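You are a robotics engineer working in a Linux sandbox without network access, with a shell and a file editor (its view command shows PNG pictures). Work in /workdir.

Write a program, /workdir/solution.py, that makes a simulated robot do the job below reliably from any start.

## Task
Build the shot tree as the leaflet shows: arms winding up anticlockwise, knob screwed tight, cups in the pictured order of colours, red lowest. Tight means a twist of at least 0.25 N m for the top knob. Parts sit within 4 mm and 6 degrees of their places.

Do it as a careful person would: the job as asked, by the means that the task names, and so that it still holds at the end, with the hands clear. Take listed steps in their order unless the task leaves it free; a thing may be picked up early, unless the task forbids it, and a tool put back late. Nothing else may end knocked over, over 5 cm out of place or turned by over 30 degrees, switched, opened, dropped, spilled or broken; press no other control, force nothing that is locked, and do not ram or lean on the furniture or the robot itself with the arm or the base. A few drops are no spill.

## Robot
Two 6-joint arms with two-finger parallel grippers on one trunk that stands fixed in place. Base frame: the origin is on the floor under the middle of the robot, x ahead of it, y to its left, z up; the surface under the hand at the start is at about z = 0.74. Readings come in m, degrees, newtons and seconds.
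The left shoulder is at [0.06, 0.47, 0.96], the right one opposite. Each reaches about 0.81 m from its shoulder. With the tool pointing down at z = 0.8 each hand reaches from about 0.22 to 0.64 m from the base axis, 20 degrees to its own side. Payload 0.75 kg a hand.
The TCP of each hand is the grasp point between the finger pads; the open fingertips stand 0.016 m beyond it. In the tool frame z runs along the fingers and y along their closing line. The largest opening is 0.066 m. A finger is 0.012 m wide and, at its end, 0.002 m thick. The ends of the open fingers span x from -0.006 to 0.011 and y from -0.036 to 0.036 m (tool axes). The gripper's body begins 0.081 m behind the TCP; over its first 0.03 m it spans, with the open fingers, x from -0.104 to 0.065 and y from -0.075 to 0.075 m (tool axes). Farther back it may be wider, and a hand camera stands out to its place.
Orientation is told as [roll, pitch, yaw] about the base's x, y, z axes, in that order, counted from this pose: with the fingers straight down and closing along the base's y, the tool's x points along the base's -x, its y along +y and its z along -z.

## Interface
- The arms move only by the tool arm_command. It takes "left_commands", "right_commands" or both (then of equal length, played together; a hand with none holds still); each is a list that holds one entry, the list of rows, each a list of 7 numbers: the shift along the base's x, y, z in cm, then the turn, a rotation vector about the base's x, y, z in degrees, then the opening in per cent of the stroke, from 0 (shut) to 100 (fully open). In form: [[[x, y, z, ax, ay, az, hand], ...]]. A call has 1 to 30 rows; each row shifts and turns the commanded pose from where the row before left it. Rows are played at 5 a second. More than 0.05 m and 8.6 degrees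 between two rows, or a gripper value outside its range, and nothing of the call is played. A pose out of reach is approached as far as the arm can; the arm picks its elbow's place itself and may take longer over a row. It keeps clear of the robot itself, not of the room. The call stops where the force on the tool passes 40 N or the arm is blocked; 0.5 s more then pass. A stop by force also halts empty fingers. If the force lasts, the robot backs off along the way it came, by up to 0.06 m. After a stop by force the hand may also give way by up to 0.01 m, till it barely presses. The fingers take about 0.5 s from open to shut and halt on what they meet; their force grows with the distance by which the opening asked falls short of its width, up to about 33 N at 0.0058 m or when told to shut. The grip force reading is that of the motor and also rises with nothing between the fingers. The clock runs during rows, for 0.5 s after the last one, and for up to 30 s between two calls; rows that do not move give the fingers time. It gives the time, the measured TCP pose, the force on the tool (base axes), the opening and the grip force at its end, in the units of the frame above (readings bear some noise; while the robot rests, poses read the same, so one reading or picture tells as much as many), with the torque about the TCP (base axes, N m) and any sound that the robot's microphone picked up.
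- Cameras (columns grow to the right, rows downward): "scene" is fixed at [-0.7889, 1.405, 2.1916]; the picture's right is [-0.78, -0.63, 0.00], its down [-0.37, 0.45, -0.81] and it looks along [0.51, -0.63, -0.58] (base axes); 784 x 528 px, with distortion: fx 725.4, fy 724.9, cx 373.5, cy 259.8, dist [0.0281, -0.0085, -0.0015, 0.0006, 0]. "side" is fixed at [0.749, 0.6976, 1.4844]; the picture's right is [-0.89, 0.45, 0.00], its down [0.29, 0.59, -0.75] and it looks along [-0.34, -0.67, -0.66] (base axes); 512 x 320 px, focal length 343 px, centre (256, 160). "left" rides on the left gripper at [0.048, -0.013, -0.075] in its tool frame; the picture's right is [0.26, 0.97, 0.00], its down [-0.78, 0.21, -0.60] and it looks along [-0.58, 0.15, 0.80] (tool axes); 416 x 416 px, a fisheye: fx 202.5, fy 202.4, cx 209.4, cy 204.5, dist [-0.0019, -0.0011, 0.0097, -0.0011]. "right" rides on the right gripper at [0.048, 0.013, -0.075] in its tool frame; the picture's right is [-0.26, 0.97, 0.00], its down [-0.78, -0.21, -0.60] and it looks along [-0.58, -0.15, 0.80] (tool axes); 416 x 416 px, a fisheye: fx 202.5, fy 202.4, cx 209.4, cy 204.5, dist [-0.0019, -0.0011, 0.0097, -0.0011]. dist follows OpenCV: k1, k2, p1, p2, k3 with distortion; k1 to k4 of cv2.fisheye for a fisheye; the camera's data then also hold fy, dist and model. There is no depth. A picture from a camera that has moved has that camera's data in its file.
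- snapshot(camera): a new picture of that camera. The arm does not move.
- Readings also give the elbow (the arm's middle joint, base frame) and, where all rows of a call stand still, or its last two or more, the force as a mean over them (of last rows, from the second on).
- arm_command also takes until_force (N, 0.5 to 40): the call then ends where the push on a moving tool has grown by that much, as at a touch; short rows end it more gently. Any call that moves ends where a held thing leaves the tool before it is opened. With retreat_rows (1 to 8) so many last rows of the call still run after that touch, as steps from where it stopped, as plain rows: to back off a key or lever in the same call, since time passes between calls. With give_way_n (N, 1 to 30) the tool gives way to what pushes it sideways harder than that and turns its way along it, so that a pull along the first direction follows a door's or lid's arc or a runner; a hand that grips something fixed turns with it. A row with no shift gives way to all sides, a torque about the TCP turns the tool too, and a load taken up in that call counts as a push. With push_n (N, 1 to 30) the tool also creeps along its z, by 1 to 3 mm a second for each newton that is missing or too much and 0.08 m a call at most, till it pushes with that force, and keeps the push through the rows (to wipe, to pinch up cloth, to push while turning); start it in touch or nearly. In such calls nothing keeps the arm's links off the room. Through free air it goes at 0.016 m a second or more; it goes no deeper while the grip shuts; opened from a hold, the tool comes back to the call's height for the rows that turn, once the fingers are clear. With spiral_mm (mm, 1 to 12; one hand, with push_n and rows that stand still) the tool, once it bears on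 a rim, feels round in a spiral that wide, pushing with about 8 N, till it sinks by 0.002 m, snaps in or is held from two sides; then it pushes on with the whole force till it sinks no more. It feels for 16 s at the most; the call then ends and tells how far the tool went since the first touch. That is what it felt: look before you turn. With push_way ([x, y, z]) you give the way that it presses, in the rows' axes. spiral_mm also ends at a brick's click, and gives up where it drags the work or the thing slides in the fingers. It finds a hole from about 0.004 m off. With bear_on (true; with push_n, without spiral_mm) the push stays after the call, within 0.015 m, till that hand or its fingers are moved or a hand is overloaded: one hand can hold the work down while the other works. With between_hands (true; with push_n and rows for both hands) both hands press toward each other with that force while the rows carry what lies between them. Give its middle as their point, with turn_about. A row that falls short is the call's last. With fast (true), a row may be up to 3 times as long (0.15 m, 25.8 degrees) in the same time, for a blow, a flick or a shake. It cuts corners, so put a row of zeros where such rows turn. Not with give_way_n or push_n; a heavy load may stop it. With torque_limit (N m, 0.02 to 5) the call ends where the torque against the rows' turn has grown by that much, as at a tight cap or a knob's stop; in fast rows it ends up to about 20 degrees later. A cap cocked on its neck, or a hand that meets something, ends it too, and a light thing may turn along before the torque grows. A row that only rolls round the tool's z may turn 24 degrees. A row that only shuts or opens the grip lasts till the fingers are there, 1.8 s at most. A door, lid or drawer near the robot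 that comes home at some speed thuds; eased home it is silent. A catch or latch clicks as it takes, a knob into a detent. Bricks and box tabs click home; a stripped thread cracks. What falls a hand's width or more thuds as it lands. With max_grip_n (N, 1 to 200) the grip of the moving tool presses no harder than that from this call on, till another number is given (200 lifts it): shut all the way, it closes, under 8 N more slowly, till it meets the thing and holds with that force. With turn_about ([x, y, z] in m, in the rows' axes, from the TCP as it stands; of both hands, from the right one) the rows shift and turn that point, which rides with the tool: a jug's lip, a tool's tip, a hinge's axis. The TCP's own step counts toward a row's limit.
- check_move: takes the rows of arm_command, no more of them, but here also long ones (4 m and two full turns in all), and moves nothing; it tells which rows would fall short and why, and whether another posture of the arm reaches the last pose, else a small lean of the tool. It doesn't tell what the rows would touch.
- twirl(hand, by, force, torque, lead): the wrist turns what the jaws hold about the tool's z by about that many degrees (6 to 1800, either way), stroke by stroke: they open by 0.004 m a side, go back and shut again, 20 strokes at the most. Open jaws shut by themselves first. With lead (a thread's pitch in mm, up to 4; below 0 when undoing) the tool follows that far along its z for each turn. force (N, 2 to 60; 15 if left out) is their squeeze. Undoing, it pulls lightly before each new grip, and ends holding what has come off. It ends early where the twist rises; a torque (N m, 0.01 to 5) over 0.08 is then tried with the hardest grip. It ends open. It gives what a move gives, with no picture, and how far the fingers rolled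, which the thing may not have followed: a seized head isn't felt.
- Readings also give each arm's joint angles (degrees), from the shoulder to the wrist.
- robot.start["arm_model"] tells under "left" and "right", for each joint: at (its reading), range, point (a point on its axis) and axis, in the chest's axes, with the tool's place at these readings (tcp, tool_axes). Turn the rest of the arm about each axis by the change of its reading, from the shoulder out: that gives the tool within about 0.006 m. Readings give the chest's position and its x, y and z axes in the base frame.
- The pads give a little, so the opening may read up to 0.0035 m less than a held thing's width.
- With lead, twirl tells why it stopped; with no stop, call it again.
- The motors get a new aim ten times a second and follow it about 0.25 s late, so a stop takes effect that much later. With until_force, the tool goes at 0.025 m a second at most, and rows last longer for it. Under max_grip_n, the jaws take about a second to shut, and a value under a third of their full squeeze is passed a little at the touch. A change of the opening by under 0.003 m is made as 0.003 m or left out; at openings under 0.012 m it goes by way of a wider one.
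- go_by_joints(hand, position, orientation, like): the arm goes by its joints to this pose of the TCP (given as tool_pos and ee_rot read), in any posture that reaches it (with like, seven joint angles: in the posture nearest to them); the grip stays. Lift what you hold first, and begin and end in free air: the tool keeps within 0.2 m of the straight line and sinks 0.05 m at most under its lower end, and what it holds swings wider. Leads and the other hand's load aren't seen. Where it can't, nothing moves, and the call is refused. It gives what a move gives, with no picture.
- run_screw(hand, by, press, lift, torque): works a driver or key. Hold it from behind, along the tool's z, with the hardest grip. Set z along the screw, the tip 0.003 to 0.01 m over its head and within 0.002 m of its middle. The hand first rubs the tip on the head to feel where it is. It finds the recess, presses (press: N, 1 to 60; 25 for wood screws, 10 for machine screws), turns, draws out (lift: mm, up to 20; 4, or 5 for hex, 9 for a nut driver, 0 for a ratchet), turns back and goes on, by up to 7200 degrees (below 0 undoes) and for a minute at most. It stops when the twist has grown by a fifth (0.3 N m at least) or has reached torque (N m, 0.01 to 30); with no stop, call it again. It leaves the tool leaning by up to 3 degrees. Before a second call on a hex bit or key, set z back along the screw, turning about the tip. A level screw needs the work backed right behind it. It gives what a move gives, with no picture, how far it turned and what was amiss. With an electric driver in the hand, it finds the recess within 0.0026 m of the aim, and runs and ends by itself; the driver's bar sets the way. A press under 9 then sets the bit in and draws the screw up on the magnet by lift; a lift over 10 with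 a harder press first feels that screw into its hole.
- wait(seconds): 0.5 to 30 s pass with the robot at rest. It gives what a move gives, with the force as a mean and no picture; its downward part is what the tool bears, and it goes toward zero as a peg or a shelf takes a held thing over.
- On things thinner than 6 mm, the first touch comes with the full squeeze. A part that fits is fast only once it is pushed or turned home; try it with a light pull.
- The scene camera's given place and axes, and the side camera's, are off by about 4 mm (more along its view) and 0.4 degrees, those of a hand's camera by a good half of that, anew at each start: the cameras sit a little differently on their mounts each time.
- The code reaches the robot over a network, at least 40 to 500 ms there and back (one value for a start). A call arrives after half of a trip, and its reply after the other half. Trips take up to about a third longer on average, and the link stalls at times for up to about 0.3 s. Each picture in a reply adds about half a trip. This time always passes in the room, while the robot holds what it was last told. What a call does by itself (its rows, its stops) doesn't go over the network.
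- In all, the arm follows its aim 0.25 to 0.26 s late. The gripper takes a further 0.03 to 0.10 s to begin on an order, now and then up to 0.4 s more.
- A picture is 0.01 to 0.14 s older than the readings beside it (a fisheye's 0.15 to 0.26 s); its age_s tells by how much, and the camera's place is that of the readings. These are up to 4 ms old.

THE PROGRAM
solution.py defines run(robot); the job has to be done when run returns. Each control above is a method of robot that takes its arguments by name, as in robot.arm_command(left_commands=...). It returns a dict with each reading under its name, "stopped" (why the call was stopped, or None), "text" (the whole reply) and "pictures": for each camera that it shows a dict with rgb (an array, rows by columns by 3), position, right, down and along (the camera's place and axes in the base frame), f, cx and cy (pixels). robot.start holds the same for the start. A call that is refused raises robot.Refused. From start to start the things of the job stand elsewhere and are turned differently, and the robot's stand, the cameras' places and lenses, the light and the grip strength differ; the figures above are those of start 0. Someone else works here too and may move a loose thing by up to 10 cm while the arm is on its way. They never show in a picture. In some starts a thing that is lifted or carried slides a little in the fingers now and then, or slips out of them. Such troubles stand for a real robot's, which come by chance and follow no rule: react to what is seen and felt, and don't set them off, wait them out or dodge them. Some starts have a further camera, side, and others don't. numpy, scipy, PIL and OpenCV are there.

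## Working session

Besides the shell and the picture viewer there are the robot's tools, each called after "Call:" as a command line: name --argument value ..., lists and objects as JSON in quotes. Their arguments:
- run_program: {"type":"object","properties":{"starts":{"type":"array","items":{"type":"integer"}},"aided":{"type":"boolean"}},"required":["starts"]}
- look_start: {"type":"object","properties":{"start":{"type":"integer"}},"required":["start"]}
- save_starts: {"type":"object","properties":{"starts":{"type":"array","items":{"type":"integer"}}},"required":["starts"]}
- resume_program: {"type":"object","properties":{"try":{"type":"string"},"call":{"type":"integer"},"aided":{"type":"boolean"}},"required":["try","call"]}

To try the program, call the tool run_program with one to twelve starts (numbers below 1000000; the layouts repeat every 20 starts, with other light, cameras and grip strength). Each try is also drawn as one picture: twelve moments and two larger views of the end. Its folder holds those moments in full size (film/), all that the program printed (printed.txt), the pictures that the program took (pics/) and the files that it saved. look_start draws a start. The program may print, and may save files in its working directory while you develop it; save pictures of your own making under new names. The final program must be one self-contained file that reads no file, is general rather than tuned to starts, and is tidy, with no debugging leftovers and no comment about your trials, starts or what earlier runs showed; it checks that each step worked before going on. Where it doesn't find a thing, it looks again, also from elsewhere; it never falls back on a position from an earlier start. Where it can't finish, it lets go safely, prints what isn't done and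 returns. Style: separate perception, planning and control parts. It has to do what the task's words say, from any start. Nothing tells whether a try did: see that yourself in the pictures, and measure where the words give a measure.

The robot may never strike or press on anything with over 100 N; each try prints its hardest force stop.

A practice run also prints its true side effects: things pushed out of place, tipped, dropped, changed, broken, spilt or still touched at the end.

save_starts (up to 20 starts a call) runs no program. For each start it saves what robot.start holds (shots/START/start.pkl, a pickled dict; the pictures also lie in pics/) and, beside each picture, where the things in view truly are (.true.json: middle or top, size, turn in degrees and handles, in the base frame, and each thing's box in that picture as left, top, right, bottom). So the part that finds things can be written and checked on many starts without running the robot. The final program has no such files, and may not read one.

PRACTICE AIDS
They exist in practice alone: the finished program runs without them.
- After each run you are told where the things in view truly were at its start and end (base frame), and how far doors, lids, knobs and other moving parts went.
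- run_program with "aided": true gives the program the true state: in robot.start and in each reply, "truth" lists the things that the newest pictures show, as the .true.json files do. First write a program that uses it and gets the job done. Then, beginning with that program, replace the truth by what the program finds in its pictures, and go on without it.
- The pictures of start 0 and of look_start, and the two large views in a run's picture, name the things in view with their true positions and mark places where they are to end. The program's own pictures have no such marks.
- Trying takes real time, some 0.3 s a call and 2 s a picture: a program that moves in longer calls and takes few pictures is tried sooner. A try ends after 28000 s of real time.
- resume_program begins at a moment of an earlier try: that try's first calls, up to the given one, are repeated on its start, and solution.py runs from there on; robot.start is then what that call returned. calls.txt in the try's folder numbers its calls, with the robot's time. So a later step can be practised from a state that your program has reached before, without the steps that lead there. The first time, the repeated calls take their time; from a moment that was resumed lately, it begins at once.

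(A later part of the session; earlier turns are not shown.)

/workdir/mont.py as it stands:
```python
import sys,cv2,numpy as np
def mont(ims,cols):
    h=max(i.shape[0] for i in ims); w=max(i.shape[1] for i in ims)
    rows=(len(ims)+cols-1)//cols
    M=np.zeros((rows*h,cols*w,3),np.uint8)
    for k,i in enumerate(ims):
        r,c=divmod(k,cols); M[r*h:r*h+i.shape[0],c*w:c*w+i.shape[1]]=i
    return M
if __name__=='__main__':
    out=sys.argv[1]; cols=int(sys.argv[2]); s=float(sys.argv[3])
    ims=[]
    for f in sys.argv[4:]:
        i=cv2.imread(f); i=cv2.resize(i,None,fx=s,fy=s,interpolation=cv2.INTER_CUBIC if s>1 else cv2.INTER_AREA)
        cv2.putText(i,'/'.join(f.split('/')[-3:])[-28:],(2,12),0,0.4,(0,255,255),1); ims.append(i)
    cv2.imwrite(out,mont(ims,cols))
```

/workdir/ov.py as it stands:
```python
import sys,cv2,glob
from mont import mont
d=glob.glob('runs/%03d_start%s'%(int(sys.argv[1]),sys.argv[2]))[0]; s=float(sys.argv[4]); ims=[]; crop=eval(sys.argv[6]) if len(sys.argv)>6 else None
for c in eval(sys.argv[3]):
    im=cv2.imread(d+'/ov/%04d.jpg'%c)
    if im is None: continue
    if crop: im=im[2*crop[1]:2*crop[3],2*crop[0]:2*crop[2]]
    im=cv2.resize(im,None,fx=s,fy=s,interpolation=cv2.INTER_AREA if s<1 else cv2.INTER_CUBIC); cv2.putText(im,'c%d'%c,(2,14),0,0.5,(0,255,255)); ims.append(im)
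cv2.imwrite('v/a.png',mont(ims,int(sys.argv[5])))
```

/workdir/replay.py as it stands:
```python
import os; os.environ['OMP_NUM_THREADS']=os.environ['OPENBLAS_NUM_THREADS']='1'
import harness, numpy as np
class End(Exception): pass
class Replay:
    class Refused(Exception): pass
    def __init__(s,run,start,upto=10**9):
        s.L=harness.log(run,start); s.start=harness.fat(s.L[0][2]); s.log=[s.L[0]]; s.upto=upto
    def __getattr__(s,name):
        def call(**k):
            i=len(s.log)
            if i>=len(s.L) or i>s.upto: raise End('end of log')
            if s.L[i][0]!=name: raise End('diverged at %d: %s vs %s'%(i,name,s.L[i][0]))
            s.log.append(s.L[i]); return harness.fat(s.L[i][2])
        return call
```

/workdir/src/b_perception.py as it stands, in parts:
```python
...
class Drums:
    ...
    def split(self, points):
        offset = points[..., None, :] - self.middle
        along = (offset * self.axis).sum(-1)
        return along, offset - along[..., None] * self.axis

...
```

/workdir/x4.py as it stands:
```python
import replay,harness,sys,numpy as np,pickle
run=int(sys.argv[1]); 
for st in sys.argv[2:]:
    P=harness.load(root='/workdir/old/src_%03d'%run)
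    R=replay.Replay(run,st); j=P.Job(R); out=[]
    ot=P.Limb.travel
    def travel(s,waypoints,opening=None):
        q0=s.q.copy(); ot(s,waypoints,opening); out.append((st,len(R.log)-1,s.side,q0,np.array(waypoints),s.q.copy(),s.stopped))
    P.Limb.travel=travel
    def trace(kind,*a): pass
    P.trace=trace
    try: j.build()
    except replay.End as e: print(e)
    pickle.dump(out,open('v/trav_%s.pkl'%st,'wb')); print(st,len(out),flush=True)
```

```bash
cd /workdir && sed -n 860,876p runs/030_start300/out.txt | cut -c1-220; sed -n 590,601p runs/030_start300/out.txt | cut -c1-220; for s in 309 311; do echo == $s; grep "stroke\|twists\|knob at\|TROUBLE\|=====\|arc" runs/030_start$s/out.txt | sed -n '/knob on/,/red cup/p' | sed 's/top arm.*//; s/stopped in row.*measured one/STOP/' | awk '/STOP|twists|TROUB|=====/{p=1} /=====/{print; p=0; next} p' | cut -c1-200; done
```

```text
   look c728 tre:0.16/1.00/0 n 10
   align [0.55 5.04 0.44]
   path c729 r at [473.37 -16.05 232.92] err [0.94 0.73 7.95] [ 0.42 -0.71  0.28] F [-4.4 -3.7 -2.1] T [ 0.02 -0.05  0.02] w 52.9
   look c730 tre:0.15/1.00/0 n 10
   align [1.32 7.79 0.87]
c730 knob at 202.9035 tree [473.2  -13.46] 85.444 top arm [-0.21  0.25 -0.4 ]
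c731 TROUBLE the knob is not on the stud
Setback: the knob is not on the stud
   path c733 r at [474.55 -14.3  278.36] err [0.79 0.8  2.61] [ 0.39 -0.34  0.17] F [3.4 4.1 2.9] T [-0.1   0.07  0.06] w 51.7
c733 search knob
   travel c734 r [-0.1   0.05  0.25  0.17 -0.06  0.14]
   look c735 tre:0.26/1.00/0 n 13 LOST knob
   travel c736 r [-0.06  0.15 -0.5  -0.07  0.15 -0.16]
   travel c737 l [-0.19  0.72 -2.17  0.23  1.6   0.02]
   look c738 tre:0.33/1.00/0 n 11 LOST knob
   in place 0.9415384615384615 [  0.87   0.62 202.16] 0.5783428665574449
c738 ===== knob tight
   path c490 r at [471.45 -14.3  225.23] err [0.33 0.66 4.11] [ 0.33 -0.87  0.76] F [2.5 1.8 1. ] T [-0.01  0.14  0.28] w 35.2
   path c491 r at [471.27 -14.11 225.21] err [0.4  0.71 4.12] [-0.01 -0.82  1.12] F [-2.3 -1.6  0.4] T [-0.03 -0.3   0.07] w 35.2
   path c492 r at [471.24 -14.08 224.78] err [0.59 0.58 3.71] [ 0.03 -1.17  1.23] F [0.3 0.3 0.9] T [-0.02 -0.32  0.27] w 35.2
   path c493 r at [471.02 -14.06 224.84] err [0.45 0.52 3.78] [-0.25 -1.16  1.35] F [0.1 1.  1.7] T [-0.1  -0.39  0.17] w 35.2
   path c494 r at [470.89 -14.12 224.71] err [0.42 0.37 3.66] [-0.39 -1.02  1.36] F [1.5 1.7 2. ] T [-0.24 -0.18  0.24] w 35.4
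   path c495 r at [470.65 -14.1  224.75] err [0.25 0.3  3.71] [-0.27 -1.03  1.34] F [3.2 2.3 0.9] T [-0.3  -0.08  0.13] w 35.7
   path c496 r at [470.11 -14.09 224.89] err [-0.15  0.13  3.87] [-0.24 -0.86  0.99] F [3.  0.8 1.1] T [-0.21 -0.11  0.14] w 36.2
   path c497 r at [470.1  -13.93 224.87] err [-0.04  0.09  3.87] [-0.04 -0.52  0.54] F [-1.9 -2.6 -0.6] T [ 0.1  -0.14  0.12] w 36.2
   path c498 r at [469.61 -13.89 224.64] err [-0.41 -0.13  3.66] [ 0.02 -0.34  0.55] F [-2.7 -2.7  0.1] T [ 0.16 -0.09  0.1 ] w 35.5
   path c499 r at [469.64 -13.42 224.66] err [-0.3   0.05  3.7 ] [-0.63 -0.48  1.32] F [-2.3 -4.5 -1.1] T [ 0.07 -0.2   0.42] w 35.5
   path c500 r at [469.54 -13.   224.6 ] err [-0.39  0.37  3.64] [-0.56 -0.62  1.52] F [-0.1 -1.1  0.2] T [-0.17 -0.09  0.26] w 35.7
c500 twists [0.03 0.1  0.21 0.22 0.42 0.37 0.4  0.28 0.26 0.11 0.04 0.41 0.35] 80.4271 0.5908
== 309
c321 ===== knob on the stud
c345 ===== knob tight
c508 stroke STOP -0.2003 0.0352
c515 knob at 202.8843 tree [419.82 -67.25] 89.1332 
c531 twists [-0.06  0.17  0.12  0.17  0.15  0.19  0.26  0.2   0.16  0.04  0.34  0.39  0.34  0.3   0.19] 104.3069 0.4016
c538 knob at 202.7977 tree [419.96 -67.34] 88.8535 
c540 stroke STOP -0.0068 0.0354
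c549 knob at 202.9241 tree [419.94 -67.06] 88.8448 
c565 twists [0.23 0.15 0.03 0.3  0.32 0.19 0.12 0.14 0.36 0.25 0.18 0.02 0.29 0.36 0.34] 102.2974 2.6701
c570 knob at 202.8773 tree [419.93 -67.33] 88.5331 
c586 twists [0.3  0.28 0.09 0.05 0.32 0.34 0.17 0.09 0.11 0.43 0.28 0.2  0.12 0.23 0.31] 101.285 0.7648
c589 knob at 202.7203 tree [419.95 -67.41] 88.3266 
c591 stroke STOP -0.1519 0.0352
c600 knob at 202.9188 tree [420.01 -67.36] 88.2611 
c616 twists [0.38 0.32 0.21 0.08 0.07 0.35 0.32 0.21 0.09 0.3  0.29 0.22 0.09 0.07 0.43] 100.3395 0.6414
c625 knob at 202.8918 tree [419.93 -67.39] 87.9764 
c627 stroke STOP -0.0934 0.0352
c634 knob at 202.9379 tree [420.02 -67.39] 87.9675 
c650 twists [0.34 0.27 0.23 0.06 0.08 0.25 0.24 0.16 0.08 0.34 0.35 0.18 0.04 0.2  0.31] 104.4658 0.7877
c655 knob at 202.813 tree [420.02 -67.39] 87.7477 
c657 stroke STOP -0.0569 0.0352
c666 knob at 202.9594 tree [420.08 -67.27] 87.5868 
c682 twists [0.3  0.22 0.14 0.04 0.35 0.23 0.21 0.18 0.04 0.4  0.32 0.26 0.14 0.13 0.46] 102.6581 2.9393
c689 knob at 202.8856 tree [419.98 -67.38] 87.3486 
c705 twists [0.17 0.22 0.12 0.07 0.36 0.32 0.18 0.21 0.12 0.3  0.32 0.23 0.12 0.23 0.29] 105.4372 0.6821
c712 knob at 202.7963 tree [419.9  -67.38] 87.1318 
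c714 stroke STOP -0.2725 0.0354
c723 knob at 202.909 tree [420.05 -67.4 ] 87.0048 
c739 twists [ 0.15  0.2   0.16  0.05  0.26  0.34  0.25  0.25  0.08  0.32  0.37  0.26  0.19 -0.03  0.33] 103.7022 1.2021
c744 knob at 202.7549 tree [420.   -67.42] 86.796 
c745 TROUBLE the knob is not down and tight
c746 ===== knob tight
c752 stroke STOP -0.2129 0.0354
c761 knob at 202.8108 tree [420.26 -67.39] 86.7985 
c767 twists [0.09 0.34 0.45 0.34 0.38] 27.8637 5.1822
c772 knob at 202.8193 tree [421.43 -70.35] 84.0916 
c789 twists [0.07 0.28 0.28 0.21 0.11 0.46 0.29 0.16 0.18 0.1  0.34 0.32 0.29 0.12 0.21 0.32] 107.3565 0.7354
c794 knob at 202.684 tree [421.54 -70.34] 83.7028 
c796 stroke STOP -0.1281 0.0352
c805 knob at 202.8044 tree [421.56 -70.41] 83.1804 
c821 twists [0.09 0.24 0.15 0.07 0.13 0.48 0.27 0.25 0.16 0.22 0.3  0.21 0.15 0.1  0.33] 107.8602 3.5582
c826 knob at 202.6997 tree [421.54 -70.44] 82.8817 
c828 stroke STOP -0.2786 0.0354
c837 knob at 202.8558 tree [421.6 -70.3] 82.5564 
c847 twists [0.03 0.26 0.23 0.18 0.04 0.37 0.33 0.28 0.12] 60.1966 6.4958
c852 knob at 202.7726 tree [422.14 -72.12] 80.803 
c854 stroke STOP -0.077 0.0357
c863 knob at 202.7923 tree [422.21 -72.14] 80.2996 
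c868 twists [-0.    0.24  0.33  0.29] 27.8392 5.437
c873 knob at 202.7853 tree [423.97 -76.94] 76.1522 
c888 twists [0.01 0.38 0.34 0.23 0.23 0.06 0.29 0.23 0.24 0.1  0.4  0.38 0.26 0.16] 87.7766 5.9142
c897 knob at 202.7 tree [423.88 -76.85] 75.5807 
c899 stroke STOP -0.1499 0.0354
c908 knob at 202.6821 tree [424.13 -77.54] 74.9832 
c918 twists [0.01 0.39 0.21 0.17 0.08 0.24 0.35 0.33 0.23] 59.1556 6.0351
c921 knob at 202.5167 tree [424.04 -77.45] 74.6495 
c932 twists [0.03 0.36 0.35 0.23 0.19 0.12 0.45 0.35 0.36 0.16] 58.5248 5.9151
c935 knob at 202.4455 tree [423.88 -77.27] 74.2995 
c945 twists [-0.02  0.34  0.34  0.18  0.21  0.2   0.29  0.4   0.36] 57.7093 5.4629
c948 knob at 202.3125 tree [424.06 -77.72] 73.8526 
c959 twists [0.06 0.37 0.36 0.23 0.17 0.06 0.33 0.41 0.31 0.2 ] 60.1552 6.0109
c962 knob at 202.1638 tree [423.92 -77.55] 73.42 
c973 twists [0.04 0.42 0.36 0.22 0.21 0.04 0.31 0.34 0.32 0.25] 60.7386 5.8504
c976 knob at 202.1109 tree [424.19 -77.91] 72.9127 
c991 twists [0.07 0.21 0.3  0.27 0.15 0.24 0.39 0.35 0.32 0.17 0.17 0.31 0.31 0.32] 89.4929 5.0678
c998 knob at 202.1 tree [424.28 -77.9 ] 71.8994 
c1016 twists [0.11 0.31 0.31 0.2  0.21 0.09 0.42 0.33 0.29 0.26 0.09 0.39 0.33 0.35 0.18 0.09 0.26] 106.3216 1.1219
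c1021 knob at 202.004 tree [424.25 -77.73] 71.0057 
c1036 twists [0.07 0.2  0.35 0.21 0.09 0.13 0.22 0.23 0.16 0.21 0.28 0.23 0.07 0.04] 103.6261 1.8169
c1039 knob at 201.8435 tree [424.22 -77.66] 70.5369 
c1055 twists [-0.    0.17  0.2   0.21  0.16  0.33  0.3   0.2   0.17  0.1   0.41  0.38  0.24  0.25  0.09] 101.824 0.3105
c1058 knob at 201.7431 tree [424.25 -77.6 ] 69.893 
c1060 ===== red cup in its dish
== 311
c295 ===== knob on the stud
c314 ===== knob tight
c404 stroke STOP -0.1528 0.0358
c413 knob at 206.2061 tree [ 520.07 -109.57] 135.2931 
c427 twists [-0.07 -0.01  0.11  0.06  0.12  0.16  0.07  0.09  0.14  0.08  0.08  0.19  0.14] 104.0 0.476
c434 knob at 205.8943 tree [ 520.1  -109.82] 135.28 
c436 stroke None 0.1225 0.0352
c441 knob at 205.6162 tree [ 520.17 -109.97] 135.2526 
c443 stroke None 0.0143 0.0358
c446 knob at 205.3079 tree [ 520.25 -110.12] 135.2563 
c448 stroke None 0.1171 0.0362
c451 knob at 204.9437 tree [ 520.18 -110.13] 135.2221 
c453 stroke None -0.0324 0.0352
c456 knob at 204.5495 tree [ 520.22 -110.21] 135.2594 
c458 stroke None 0.0857 0.0358
c461 knob at 204.2464 tree [ 520.17 -110.29] 135.2031 
c463 stroke None -0.0055 0.0362
c466 knob at 203.9977 tree [ 520.01 -110.41] 135.1663 
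c468 stroke None -0.0211 0.0352
c473 knob at 203.6078 tree [ 519.99 -110.27] 135.1109 
c475 stroke None 0.0551 0.0358
c478 knob at 203.186 tree [ 520.07 -110.27] 135.1149 
c480 stroke None 0.0376 0.0362
c483 knob at 202.8677 tree [ 520.13 -110.27] 135.0433 
c485 stroke STOP -0.1118 0.0352
c494 knob at 202.9525 tree [ 520.19 -110.19] 134.9218 
c516 twists [0.11 0.24 0.38 0.47 0.51 0.37 0.39 0.38 0.24 0.19 0.38 0.42 0.42 0.38 0.31 0.27 0.   0.45 0.46 0.35 0.36] 100.7467 1.4003
c523 knob at 202.8465 tree [ 520.28 -110.31] 134.4019 
c530 twists [0.37 0.21 0.1  0.2  0.44 0.44] 38.3894 5.5436
c539 knob at 202.7897 tree [ 520.34 -110.43] 134.2034 
c559 twists [0.35 0.23 0.11 0.11 0.42 0.35 0.31 0.2  0.04 0.54 0.36 0.42 0.31 0.27 0.11 0.43 0.46 0.43 0.36] 102.6945 2.0375
c568 knob at 202.7237 tree [ 520.29 -110.48] 133.9217 
c579 twists [0.3  0.28 0.17 0.13 0.51 0.49 0.44 0.39 0.41 0.48] 50.7291 6.7305
c584 knob at 202.7187 tree [ 522.29 -117.31] 128.6731 
c593 twists [0.52 0.41 0.32 0.34 0.1  0.19 0.67 0.45] 42.3334 2.7429
c596 knob at 202.6161 tree [ 522.62 -118.68] 126.9576 
c598 ===== red cup in its dish
```

```bash
cd /workdir && cat > x5.py <<'E'
import glob,re,numpy as np
np.set_printoptions(precision=2,suppress=True,linewidth=200)
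for d in sorted(glob.glob('runs/029_*')+glob.glob('runs/030_*')):
    ws=[]; out=[]; z=0; n=0
    for l in open(d+'/out.txt'):
        if l.startswith('   path'): ws.append(float(l.split()[-1]))
        m=re.match(r'c\d+ twists \[(.*)\] (\S+)',l)
        if m:
            t=np.array(m[1].split(),float); w=np.array(ws[-len(t):]); out.append('%.1f:%.2f/%.1f/%d'%(z,t.max(),np.ptp(w),float(m[2])))
        m=re.match(r'c\d+ knob at (\S+)',l)
        if m: z=float(m[1])
    if out: print(d[5:],' '.join(out[:9]),'| n',len(out),'end %.1f'%z)
E
python3 x5.py; cat v/x4a.txt v/x4b.txt
```

```text
029_start202 202.0:0.44/1.0/100 201.9:0.36/1.0/71 | n 2 end 201.8
029_start204 201.9:0.54/1.2/56 | n 1 end 201.7
029_start206 201.6:0.45/1.0/56 | n 1 end 201.5
029_start207 201.3:0.46/1.0/73 | n 1 end 201.1
029_start208 204.2:0.22/0.0/105 203.7:0.24/0.2/102 203.3:0.18/0.0/104 202.8:0.24/0.3/101 202.3:0.27/0.0/103 202.0:0.48/0.8/67 | n 6 end 201.8
029_start213 202.2:0.52/0.8/61 | n 1 end 202.2
029_start214 205.3:0.32/0.1/106 205.0:0.28/0.0/106 204.7:0.32/0.0/101 204.3:0.24/0.0/105 203.9:0.27/0.3/100 202.0:0.37/0.6/91 | n 6 end 201.7
029_start216 207.5:0.15/0.0/104 207.3:0.22/0.0/107 207.0:0.17/0.4/104 206.6:0.16/0.0/104 206.3:0.15/0.4/104 205.9:0.16/0.0/104 205.5:0.13/0.4/104 205.2:0.25/0.0/107 201.6:0.51/1.1/39 | n 9 end 201.4
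029_start218 201.8:0.35/1.1/102 201.6:0.50/0.8/94 | n 2 end 201.6
030_start300 203.1:0.42/1.0/80 203.0:0.52/1.0/80 202.9:0.47/1.0/83 202.9:0.51/1.0/83 203.0:0.45/1.0/84 203.0:0.41/1.0/84 203.1:0.39/1.0/80 203.0:0.41/1.0/85 203.0:0.37/1.0/85 | n 19 end 202.2
030_start301 202.9:0.53/1.0/101 202.9:0.63/0.9/67 | n 2 end 202.8
030_start305 207.5:0.14/0.5/104 205.0:0.19/0.0/104 204.5:0.13/0.5/104 203.5:0.15/0.0/104 203.0:0.70/0.0/17 | n 5 end 203.0
030_start309 202.9:0.39/0.9/104 202.9:0.36/0.9/102 202.9:0.43/0.9/101 202.9:0.43/0.9/100 202.9:0.35/0.9/104 203.0:0.46/0.9/102 202.9:0.36/1.1/105 202.9:0.37/0.9/103 202.8:0.45/0.7/27 | n 23 end 201.7
030_start310 202.8:0.58/0.8/77 | n 1 end 202.5
030_start311 206.2:0.19/0.0/104 203.0:0.51/1.0/100 202.8:0.44/1.2/38 202.8:0.54/1.0/102 202.7:0.51/0.8/50 202.7:0.67/1.2/42 | n 6 end 202.6
030_start312 207.7:0.09/0.0/104 202.9:0.62/0.4/62 | n 2 end 202.7
030_start315 203.2:0.57/1.0/86 | n 1 end 203.1
Setback: the knob is not on the stud
300 82
Setback: cannot get the fingers round the arm
Traceback (most recent call last):
  File "/workdir/x4.py", line 12, in <module>
    try: j.build()
         ~~~~~~~^^
  File "/workdir/old/src_029/f_job.py", line 378, in build
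    step()
    ~~~~^^
  File "/workdir/old/src_029/f_job.py", line 277, in screw_knob
    trace("step", "stroke", limb.stopped, limb.force, limb.twist(), limb.width)
                                          ^^^^^^^^^^
AttributeError: 'Limb' object has no attribute 'force'
```

```bash
cd /workdir && sed -i 's/    def trace(kind,\*a): pass/    def trace(kind,*a):\n        if kind=="force": a[0].force=a[1]/' x4.py && (python3 x4.py 29 202 204 206 207 208 213 214 216 218 > v/x4b.txt 2>&1 &) ; for s in 300 301 305 309 310 311 312 315; do echo == $s; grep "cup in?\|cup set\|TROUBLE\|final\|search" runs/030_start$s/out.txt | cut -c1-170; done
```

```text
== 300
c731 TROUBLE the knob is not on the stud
c733 search knob
c967 cup in? [0.17 0.16 2.23] 0.4602
c970 cup set [ 0.11 -0.45  0.16] 0.7582
c988 cup in? [ 0.29 -0.74  0.68] 0.8988
c991 cup set [ 0.25 -0.81 -0.08] 1.2398
c1005 cup in? [-1.26 -0.37  0.5 ] 0.6207
c1008 cup set [-0.54 -0.83  0.08] 0.8642
c1031 cup in? [0.89 0.93 1.11] 1.5089
c1034 cup set [0.49 0.17 0.45] 0.9701
c1056 cup in? [-0.53 -1.01  0.98] 0.6879
c1059 cup set [-0.76 -0.87  0.15] 0.49
c1096 cup in? [0.16 1.9  4.62] 1.046
c1099 cup set [-0.08 -0.82  0.41] 0.2171
c1115 cup in? [0.7  1.12 4.11] 0.8398
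c1118 cup set [0.46 0.14 0.07] 0.2783
c1135 cup in? [ 0.16 -0.71  0.66] 0.5094
c1138 cup set [ 0.05 -0.08  0.27] 0.3194
c1143 final [ 1.85  0.35  0.4   0.01 -0.25 -0.97 -1.32 -1.8 ] [0.79 0.39 0.69 0.75 1.26 0.59 0.48 0.16]
== 301
c523 cup in? [-0.78  0.5   0.93] 0.5491
c526 cup set [-0.83 -0.37  0.06] 0.4839
c545 cup in? [0.66 0.46 1.17] 0.8191
c548 cup set [-0.21  0.49  0.39] 0.7337
c567 cup in? [-0.3  -0.03  0.68] 0.7789
c570 cup set [-0.27 -0.28  0.22] 0.6348
c606 cup in? [0.92 0.48 2.27] 1.1022
c609 cup set [0.6  0.57 0.51] 0.7362
c631 cup in? [-0.38 -0.73  0.87] 0.7251
c634 cup set [-0.37 -0.36  0.14] 0.0691
c648 cup in? [ 0.36 -0.18  0.59] 0.3095
c651 cup set [0.63 0.67 0.06] 0.9798
c669 cup in? [ 0.59 -0.23  0.79] 0.3383
c672 cup set [0.38 0.16 0.19] 1.3279
c689 cup in? [-1.    0.05  1.06] 0.7272
c692 cup set [-0.58 -0.32  0.18] 1.0476
c696 final [ 1.02  0.82  0.39  0.31  0.27 -1.   -0.66 -0.22] [0.98 0.95 0.44 1.1  0.8  0.31 1.22 0.7 ]
== 305
c94 TROUBLE cannot get the fingers round the arm
c634 cup in? [-0.18  0.01  0.69] 1.5233
c637 cup set [-0.24 -0.4   0.07] 0.1465
c653 cup in? [ 0.93 -0.3   0.73] 0.2023
c656 cup set [0.92 0.39 0.16] 0.3089
c672 cup in? [ 0.61 -0.27  0.94] 0.4837
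c675 cup set [ 0.32 -0.05  0.39] 0.8942
c692 cup in? [0.01 0.44 0.56] 1.3983
c695 cup set [ 0.09 -0.35  0.26] 0.4518
c713 cup in? [ 0.84 -0.79  2.87] 1.07
c716 cup set [ 0.77 -0.72  0.31] 0.7209
c731 cup in? [0.32 0.72 1.27] 0.2613
c734 cup set [-0.19  0.83  0.05] 1.1463
c759 cup in? [-0.83 -0.73  0.89] 1.4514
c762 cup set [-0.27  0.34  0.45] 0.587
c781 cup in? [ 0.07 -0.72  1.37] 1.1314
c784 cup set [0.02 0.25 0.58] 0.8771
c788 final [ 0.48  0.16  0.31  0.4   0.31 -0.35 -0.36 -0.07] [0.67 1.22 0.13 0.3  1.05 0.82 0.38 0.26]
== 309
c67 TROUBLE the arm slipped out of the right hand
c68 search arm
c745 TROUBLE the knob is not down and tight
c1077 cup in? [1.6  0.25 4.63] 0.3407
c1080 cup set [ 1.32 -0.12 -0.09] 0.3481
c1098 cup in? [-0.93 -0.88  0.7 ] 0.7862
c1101 cup set [-0.47 -1.    0.03] 0.9803
c1117 cup in? [-0.97 -0.39  0.55] 0.5539
c1120 cup set [-0.63 -0.9   0.01] 0.4144
c1140 cup in? [ 0.29 -0.12  0.52] 0.6209
c1143 cup set [ 0.31 -0.25 -0.01] 0.3391
c1161 cup in? [ 0.06 -0.83  1.41] 1.145
c1164 cup set [ 0.   -0.22  0.29] 0.6313
c1200 cup in? [-0.38 -0.12  1.03] 0.7665
c1203 cup set [-0.33  0.07  0.33] 0.3078
c1224 cup in? [-0.08 -0.58 -0.27] 0.6829
c1227 cup set [-0.36 -0.41 -0.14] 0.6957
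c1247 cup in? [-0.24  0.52  0.8 ] 0.5345
c1250 cup set [0.12 0.39 0.14] 0.2547
c1254 final [9.28 9.32 9.29 7.89 7.76 6.94 6.35 5.84] [1.37 0.52 0.82 0.36 0.18 0.73 0.96 0.41]
== 310
c81 search green cup
c86 search orange cup
c117 search green cup
c122 search orange cup
c301 TROUBLE the arm slipped out of the left hand
c302 search arm
c338 TROUBLE the knob slipped out of the right hand
c339 search knob
c557 cup in? [ 1.44 -0.49  4.5 ] 0.119
c560 cup set [ 0.89  0.02 -0.03] 0.5985
c579 cup in? [-0.1   1.24  0.8 ] 1.5062
c582 cup set [-0.07  0.15  0.26] 0.8627
c599 cup in? [-0.12 -0.64  1.57] 0.6673
c602 cup set [-0.13 -1.14  0.36] 0.6763
c618 cup in? [ 0.86 -0.16  1.65] 1.5774
c621 cup set [0.7  0.05 0.35] 1.004
c636 cup in? [-0.79 -0.49  0.84] 0.6492
c639 cup set [-0.83 -0.17  0.21] 0.6716
c672 cup in? [0.17 1.   0.84] 0.2434
c675 cup set [0.27 0.56 0.53] 0.5321
c693 cup in? [ 0.97 -0.46  1.22] 1.0731
c696 cup set [ 0.47 -0.71  0.07] 0.1742
c713 cup in? [0.55 0.51 0.77] 1.3655
c716 cup set [0.27 0.31 0.26] 0.3178
c720 final [ 0.8   0.51  0.63  0.77  0.14 -0.45 -0.42 -0.53] [0.94 1.11 1.17 0.85 1.   0.8  0.87 0.4 ]
== 311
c614 cup in? [-0.17 -0.23  1.1 ] 0.7319
c617 cup set [ 0.39 -0.29 -0.04] 0.4243
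c621 TROUBLE the orange cup is not where it was
c621 search orange cup
c648 cup in? [0.54 0.91 1.32] 1.0142
c651 cup set [0.41 0.05 0.49] 1.1602
c670 cup in? [-0.64 -0.07  0.84] 0.8903
c673 cup set [-0.35 -0.05  0.3 ] 0.8789
c715 cup in? [ 0.48 -0.93  0.86] 0.7847
c718 cup set [ 0.34 -0.58  0.28] 0.4751
c741 cup in? [-0.23 -0.18  1.35] 0.758
c744 cup set [-0.05  0.27  0.34] 0.5292
c757 cup in? [ 0.02 -0.78  0.4 ] 1.3447
c760 cup set [-0.32 -0.65 -0.16] 0.2705
c782 cup in? [ 0.38 -0.05  4.28] 0.4071
c785 cup set [ 0.77 -0.1   0.33] 0.1121
c809 cup in? [-0.89 -1.41  6.11] 0.9388
c819 cup in? [-0.33  0.03  4.57] 0.9983
c822 cup set [-0.6  -0.3   0.34] 0.3529
c827 final [ 0.52  0.19 -0.27 -0.42 -0.41 -1.61 -1.91 -1.38] [0.76 0.85 1.04 0.48 0.45 2.   1.19 0.95]
== 312
c557 cup in? [-1.88 -0.94 -0.06] 0.4727
c560 cup set [ 0.43 -1.02  0.18] 0.719
c579 cup in? [-0.7   0.09  0.87] 0.3168
c582 cup set [-0.41 -0.46  0.12] 0.8636
c601 cup in? [ 0.43 -0.47  1.03] 0.3525
c604 cup set [ 0.13 -0.35  0.18] 0.5592
c640 cup in? [-0.99  0.01  1.19] 0.6296
c643 cup set [-1.07 -0.45  0.34] 0.5946
c657 cup in? [-0.59 -0.04  1.24] 0.6869
c660 cup set [-1.03 -0.36  0.2 ] 1.0264
c698 cup in? [0.19 0.12 0.6 ] 0.5216
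c701 cup set [ 0.26 -0.38  0.16] 0.5399
c716 cup in? [-0.8   0.82  0.67] 2.1303
c719 cup set [-0.51  0.34 -0.14] 0.7635
c741 cup in? [-0.91 -0.19  1.12] 0.8466
c744 cup set [-0.92 -0.29  0.29] 0.3733
c749 final [ 0.2   0.27  0.66  0.56  0.42 -0.06 -0.57 -0.49] [1.19 0.62 0.26 1.25 1.24 0.42 0.55 0.83]
== 315
c544 cup in? [ 1.03 -1.23  0.52] 0.4073
c547 cup set [ 0.9  -1.36  0.22] 0.6543
c565 cup in? [ 0.33 -2.12  1.16] 1.2269
c568 cup set [-0.23 -1.58  0.15] 0.2668
c589 cup in? [-0.57 -0.29  0.87] 0.8485
c592 cup set [-0.53 -0.48  0.14] 0.7657
c633 cup in? [-0.37  0.26  3.15] 0.4377
c636 cup set [-0.69 -0.64  0.34] 0.9415
c651 cup in? [ 0.68  0.44 -0.05] 1.1791
c654 cup set [-0.59 -0.34 -0.06] 0.1286
c671 cup in? [0.95 0.03 1.53] 0.539
c674 cup set [-0.16 -0.38  0.43] 0.8109
c691 cup in? [ 2.01 -1.03  0.93] 0.7722
c694 cup set [0.81 0.28 0.37] 0.8083
c714 cup in? [ 0.47 -0.07  0.45] 0.5349
c717 cup set [ 0.11 -0.02  0.61] 0.5336
c721 final [1.05 1.23 0.37 1.11 0.81 0.18 0.29 0.34] [0.94 0.93 0.96 0.99 0.79 0.47 0.94 0.53]
```

```bash
cd /workdir && awk '/c7[5-9] |c8[0-9] |c9[0-9] |c10[0-4] /{p=1} /c105 |c106 /{exit} p' runs/030_start305/out.txt | cut -c1-210; echo; awk '/c5[5-9] |c6[0-9] /{p=1} /c8[0-9] /{exit} p' runs/030_start309/out.txt | cut -c1-210
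```

```text
   look c75 tre:0.25/1.00/2 arm*:0.70/0.81/0 n 11
c75 threaded? 2 [  0.35  -0.15 188.02   0.13  -0.09   0.12]
   path c76 r at [450.65 -63.97 195.29] err [-0.32 -0.12  2.56] [ 0.11 -0.05  0.11] F [ 0.3  0.4 -0.5] T [-0.11  0.08 -0.05] w 35.1
   look c77 tre:0.28/1.00/1 arm*:0.70/0.74/0 n 10
c77 seat 0.1411 0.0026 0.0976
   path c78 r at [450.78 -64.46 140.56] err [-0.22 -0.6   1.47] [-0.02 -0.09 -0.1 ] F [-2.1 -2.6 -0.8] T [-0.01  0.    0.01] w 35.1
   look c79 tre:0.67/0.84/1 arm*:0.51/0.77/0 n 9
c79 seat 0.0864 0.0015 0.1274
   path c80 r at [451.04 -64.27 132.16] err [-0.02 -0.37  1.55] [ 0.05 -0.    0.15] F [-1. -1.  0.] T [-0.09  0.08 -0.07] w 35.1
   look c81 tre:0.55/0.83/5 arm*:0.46/0.78/0 n 6
c81 seat 0.0779 0.0014 0.0433
   path c83 r at [451.22 -62.36 248.84] err [-0.07  1.9  -0.14] [0.04 0.13 0.38] F [1.8 3.3 0.7] T [-0.04  0.05 -0.01] w 52.1
c83 released at 0.1114 False
c83 ===== arm 2 on the post
c83 reach arm right tilt 26 top az -135 cost 0.5
   travel c85 r [-0.27 -0.35  0.49  0.29 -0.14 -0.46]
   look c86  n 4
   path c87 r at [332.51   7.36  35.79] err [ 3.59  6.51 15.83] [ 1.63 -0.89  0.12] F [-2.7 -0.5  8.9] T [-0.54 -0.28 -0.06] w 52.1
   look c88  n 3
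   align [ 7.51 16.01  1.75]
   path c89 r at [333.29   7.21  34.34] err [ 4.4   6.36 14.39] [ 1.75 -1.   -0.06] F [-0.1  0.9 15. ] T [-0.88 -0.26  0.05] w 52.1
   look c90  n 3
   align [ 8.01 14.44  1.93]
   path c91 r at [332.99   5.36  32.67] err [ 4.12  4.5  12.72] [ 1.09 -1.18  0.15] F [ 2.1  1.2 16.5] T [-1.09  0.    0.3 ] w 52.1
   look c92  n 3
   align [ 6.39 12.83  1.58]
   path c93 r at [332.78   5.74  32.31] err [ 3.92  4.88 12.36] [ 1.26 -0.8   0.13] F [ 0.1  1.3 21. ] T [-1.32 -0.16  0.22] w 52.1
   look c94  n 3
   align [ 6.36 12.47  1.49]
c94 TROUBLE cannot get the fingers round the arm
Setback: cannot get the fingers round the arm
   path c95 r at [329.03  -5.17  43.29] err [ -3.56 -10.91 -28.97] [-2.35  1.45  0.25] F [ 6.   4.7 -0.9] T [-0.07  0.3   0.45] w 52.1
c95 ===== arm 2 on the post
c95 reach arm right tilt 22 top az 135 cost 0.7
   travel c96 r [-0.82  0.65  1.39  2.45 -0.22 -1.98]
   look c97 tre:0.32/0.67/4 n 5
   path c98 r at [ 554.69 -241.27   17.78] err [-2.89 -2.77 -2.81] [ 0.45  0.8  -0.03] F [-2.9 -1.3 -0.6] T [ 0.   -0.11 -0.01] w 52.1
   look c99 tre:0.20/0.98/13 n 3
   align [3.38 2.9  0.92]
   path c100 r at [ 556.39 -239.21   18.66] err [-1.19 -0.76 -1.95] [ 0.1   0.27 -0.34] F [-1.5 -0.9 -0.3] T [-0.01 -0.11 -0.05] w 52.1
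   look c101 tre:0.20/1.00/6 n 2
   align [1.61 1.98 0.48]
   path c102 r at [ 557.12 -237.95   20.45] err [-0.43  0.48 -0.19] [0.15 0.16 0.12] F [ 1.4  0.3 -0.4] T [-0.03  0.09  0.05] w 52.1
   look c103 tre:0.19/1.00/1 n 2
   align [0.6  0.23 0.22]
   grip 0.0354 0.036

   look c55 pur*:0.66/0.86/1 tre:0.24/1.00/0 n 4
   path c56 r at [ 280.63 -456.29   56.48] err [-1.33  0.38  1.79] [0.3  0.02 0.04] F [1.1 0.2 0.1] T [0.05 0.07 0.02] w 42.3
   look c57 pur*:0.66/0.77/0 n 2
   path c58 r at [ 283.14 -456.68   51.37] err [ 1.41 -0.14  1.57] [-0.08 -0.23 -0.37] F [ 0.8  0.7 -0.4] T [-0.1  -0.06 -0.05] w 42.3
   path c60 r at [ 283.22 -457.84  106.6 ] err [ 0.28 -0.86  0.22] [-0.23  0.09 -0.13] F [ 1.9  0.8 -1. ] T [-0.03 -0.01  0.03] w 59.3
   look c61 tre:0.22/1.00/0 n 4
c61 reach arm right tilt 25 below az -150 dish cost 0.8
   travel c62 r [ 0.11 -0.09  0.05 -0.38 -0.22  0.26]
   look c63  n 2
   path c64 r at [570.85 -53.15  23.51] err [0.06 1.48 1.61] [-0.06 -0.09 -0.06] F [ 0.1  0.3 -0.1] T [-0.01 -0.01  0.01] w 63.3
   look c65  n 2
   align [1.45 1.3  0.16]
   grip 0.0453 0.046
c67 TROUBLE the arm slipped out of the right hand
Setback: the arm slipped out of the right hand
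c68 search arm
   travel c69 r [ 0.01  1.06 -4.21 -0.18  1.86  0.09]
   look c70  n 4 LOST arm
   travel c72 r [  0.36   3.15 -10.4    0.65   4.25   5.07]
   look c73 tre:0.88/0.96/0 n 10 LOST arm
   in place 0.4301587301587302 [659.28 -48.16  -0.04] 0.39735500493049597
   again arm [((np.float64(1.2601745017937254), np.float64(0.9017857142857143), 0), array([ 0.66, -0.05, -0.  ])), ((np.float64(0.5543813633675477), np.float64(0.2974489795918367), 0), array([0.54, 0.03, 0.  ])
c73 ===== arm 1 on the post
c73 reach arm right tilt 25 below az -120 dish cost 0.8
   travel c75 r [-0.19 -0.02  0.17  0.43 -0.65 -0.05]
   look c76 tre:0.17/0.78/13 n 3
   path c77 r at [562.22 -60.5   22.75] err [1.83 0.11 0.74] [ 0.29 -0.14 -0.11] F [0.6 1.1 0.1] T [-0.02 -0.01 -0.04] w 63.0
   look c78 tre:0.17/0.73/3 n 4
   align [2.01 0.64 0.37]
   path c79 r at [560.81 -61.62  19.03] err [ 0.29 -1.1  -2.93] [ 0.02  0.05 -0.32] F [ 5.4  2.6 -1.5] T [0.   0.11 0.01] w 63.0
```

```bash
cd /workdir && grep "tree" runs/030_start305/out.txt | head -3; python3 ov.py 30 305 "[81,86,88,94,97,99]" 0.55 3; ls runs/030_start305/film; cat v/x4a.txt v/x4b.txt
```

```text
c43 tree [460.55 -64.32] 178.8349
c398 knob at 208.1632 tree [457.02 -65.24] -176.385 top arm [3.4  0.55 0.1 ]
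c403 knob at 207.8621 tree [456.98 -65.23] -176.4166 top arm [3.35 0.83 0.06]
00_0s.png
01_45s.png
02_94s.png
03_158s.png
04_239s.png
05_351s.png
06_441s.png
07_614s.png
08_855s.png
09_1059s.png
10_1241s.png
11_1429s.png
Setback: the knob is not on the stud
300 82
301 78
Setback: the arm does not go on
Setback: cannot make out the arm in the hand
Setback: cannot make out the arm in the hand
Setback: cannot make out the arm in the hand
Setback: cannot make out the arm in the hand
Setback: cannot make out the arm in the hand
Setback: cannot make out the arm in the hand
Setback: cannot make out the arm in the hand
303 46
```

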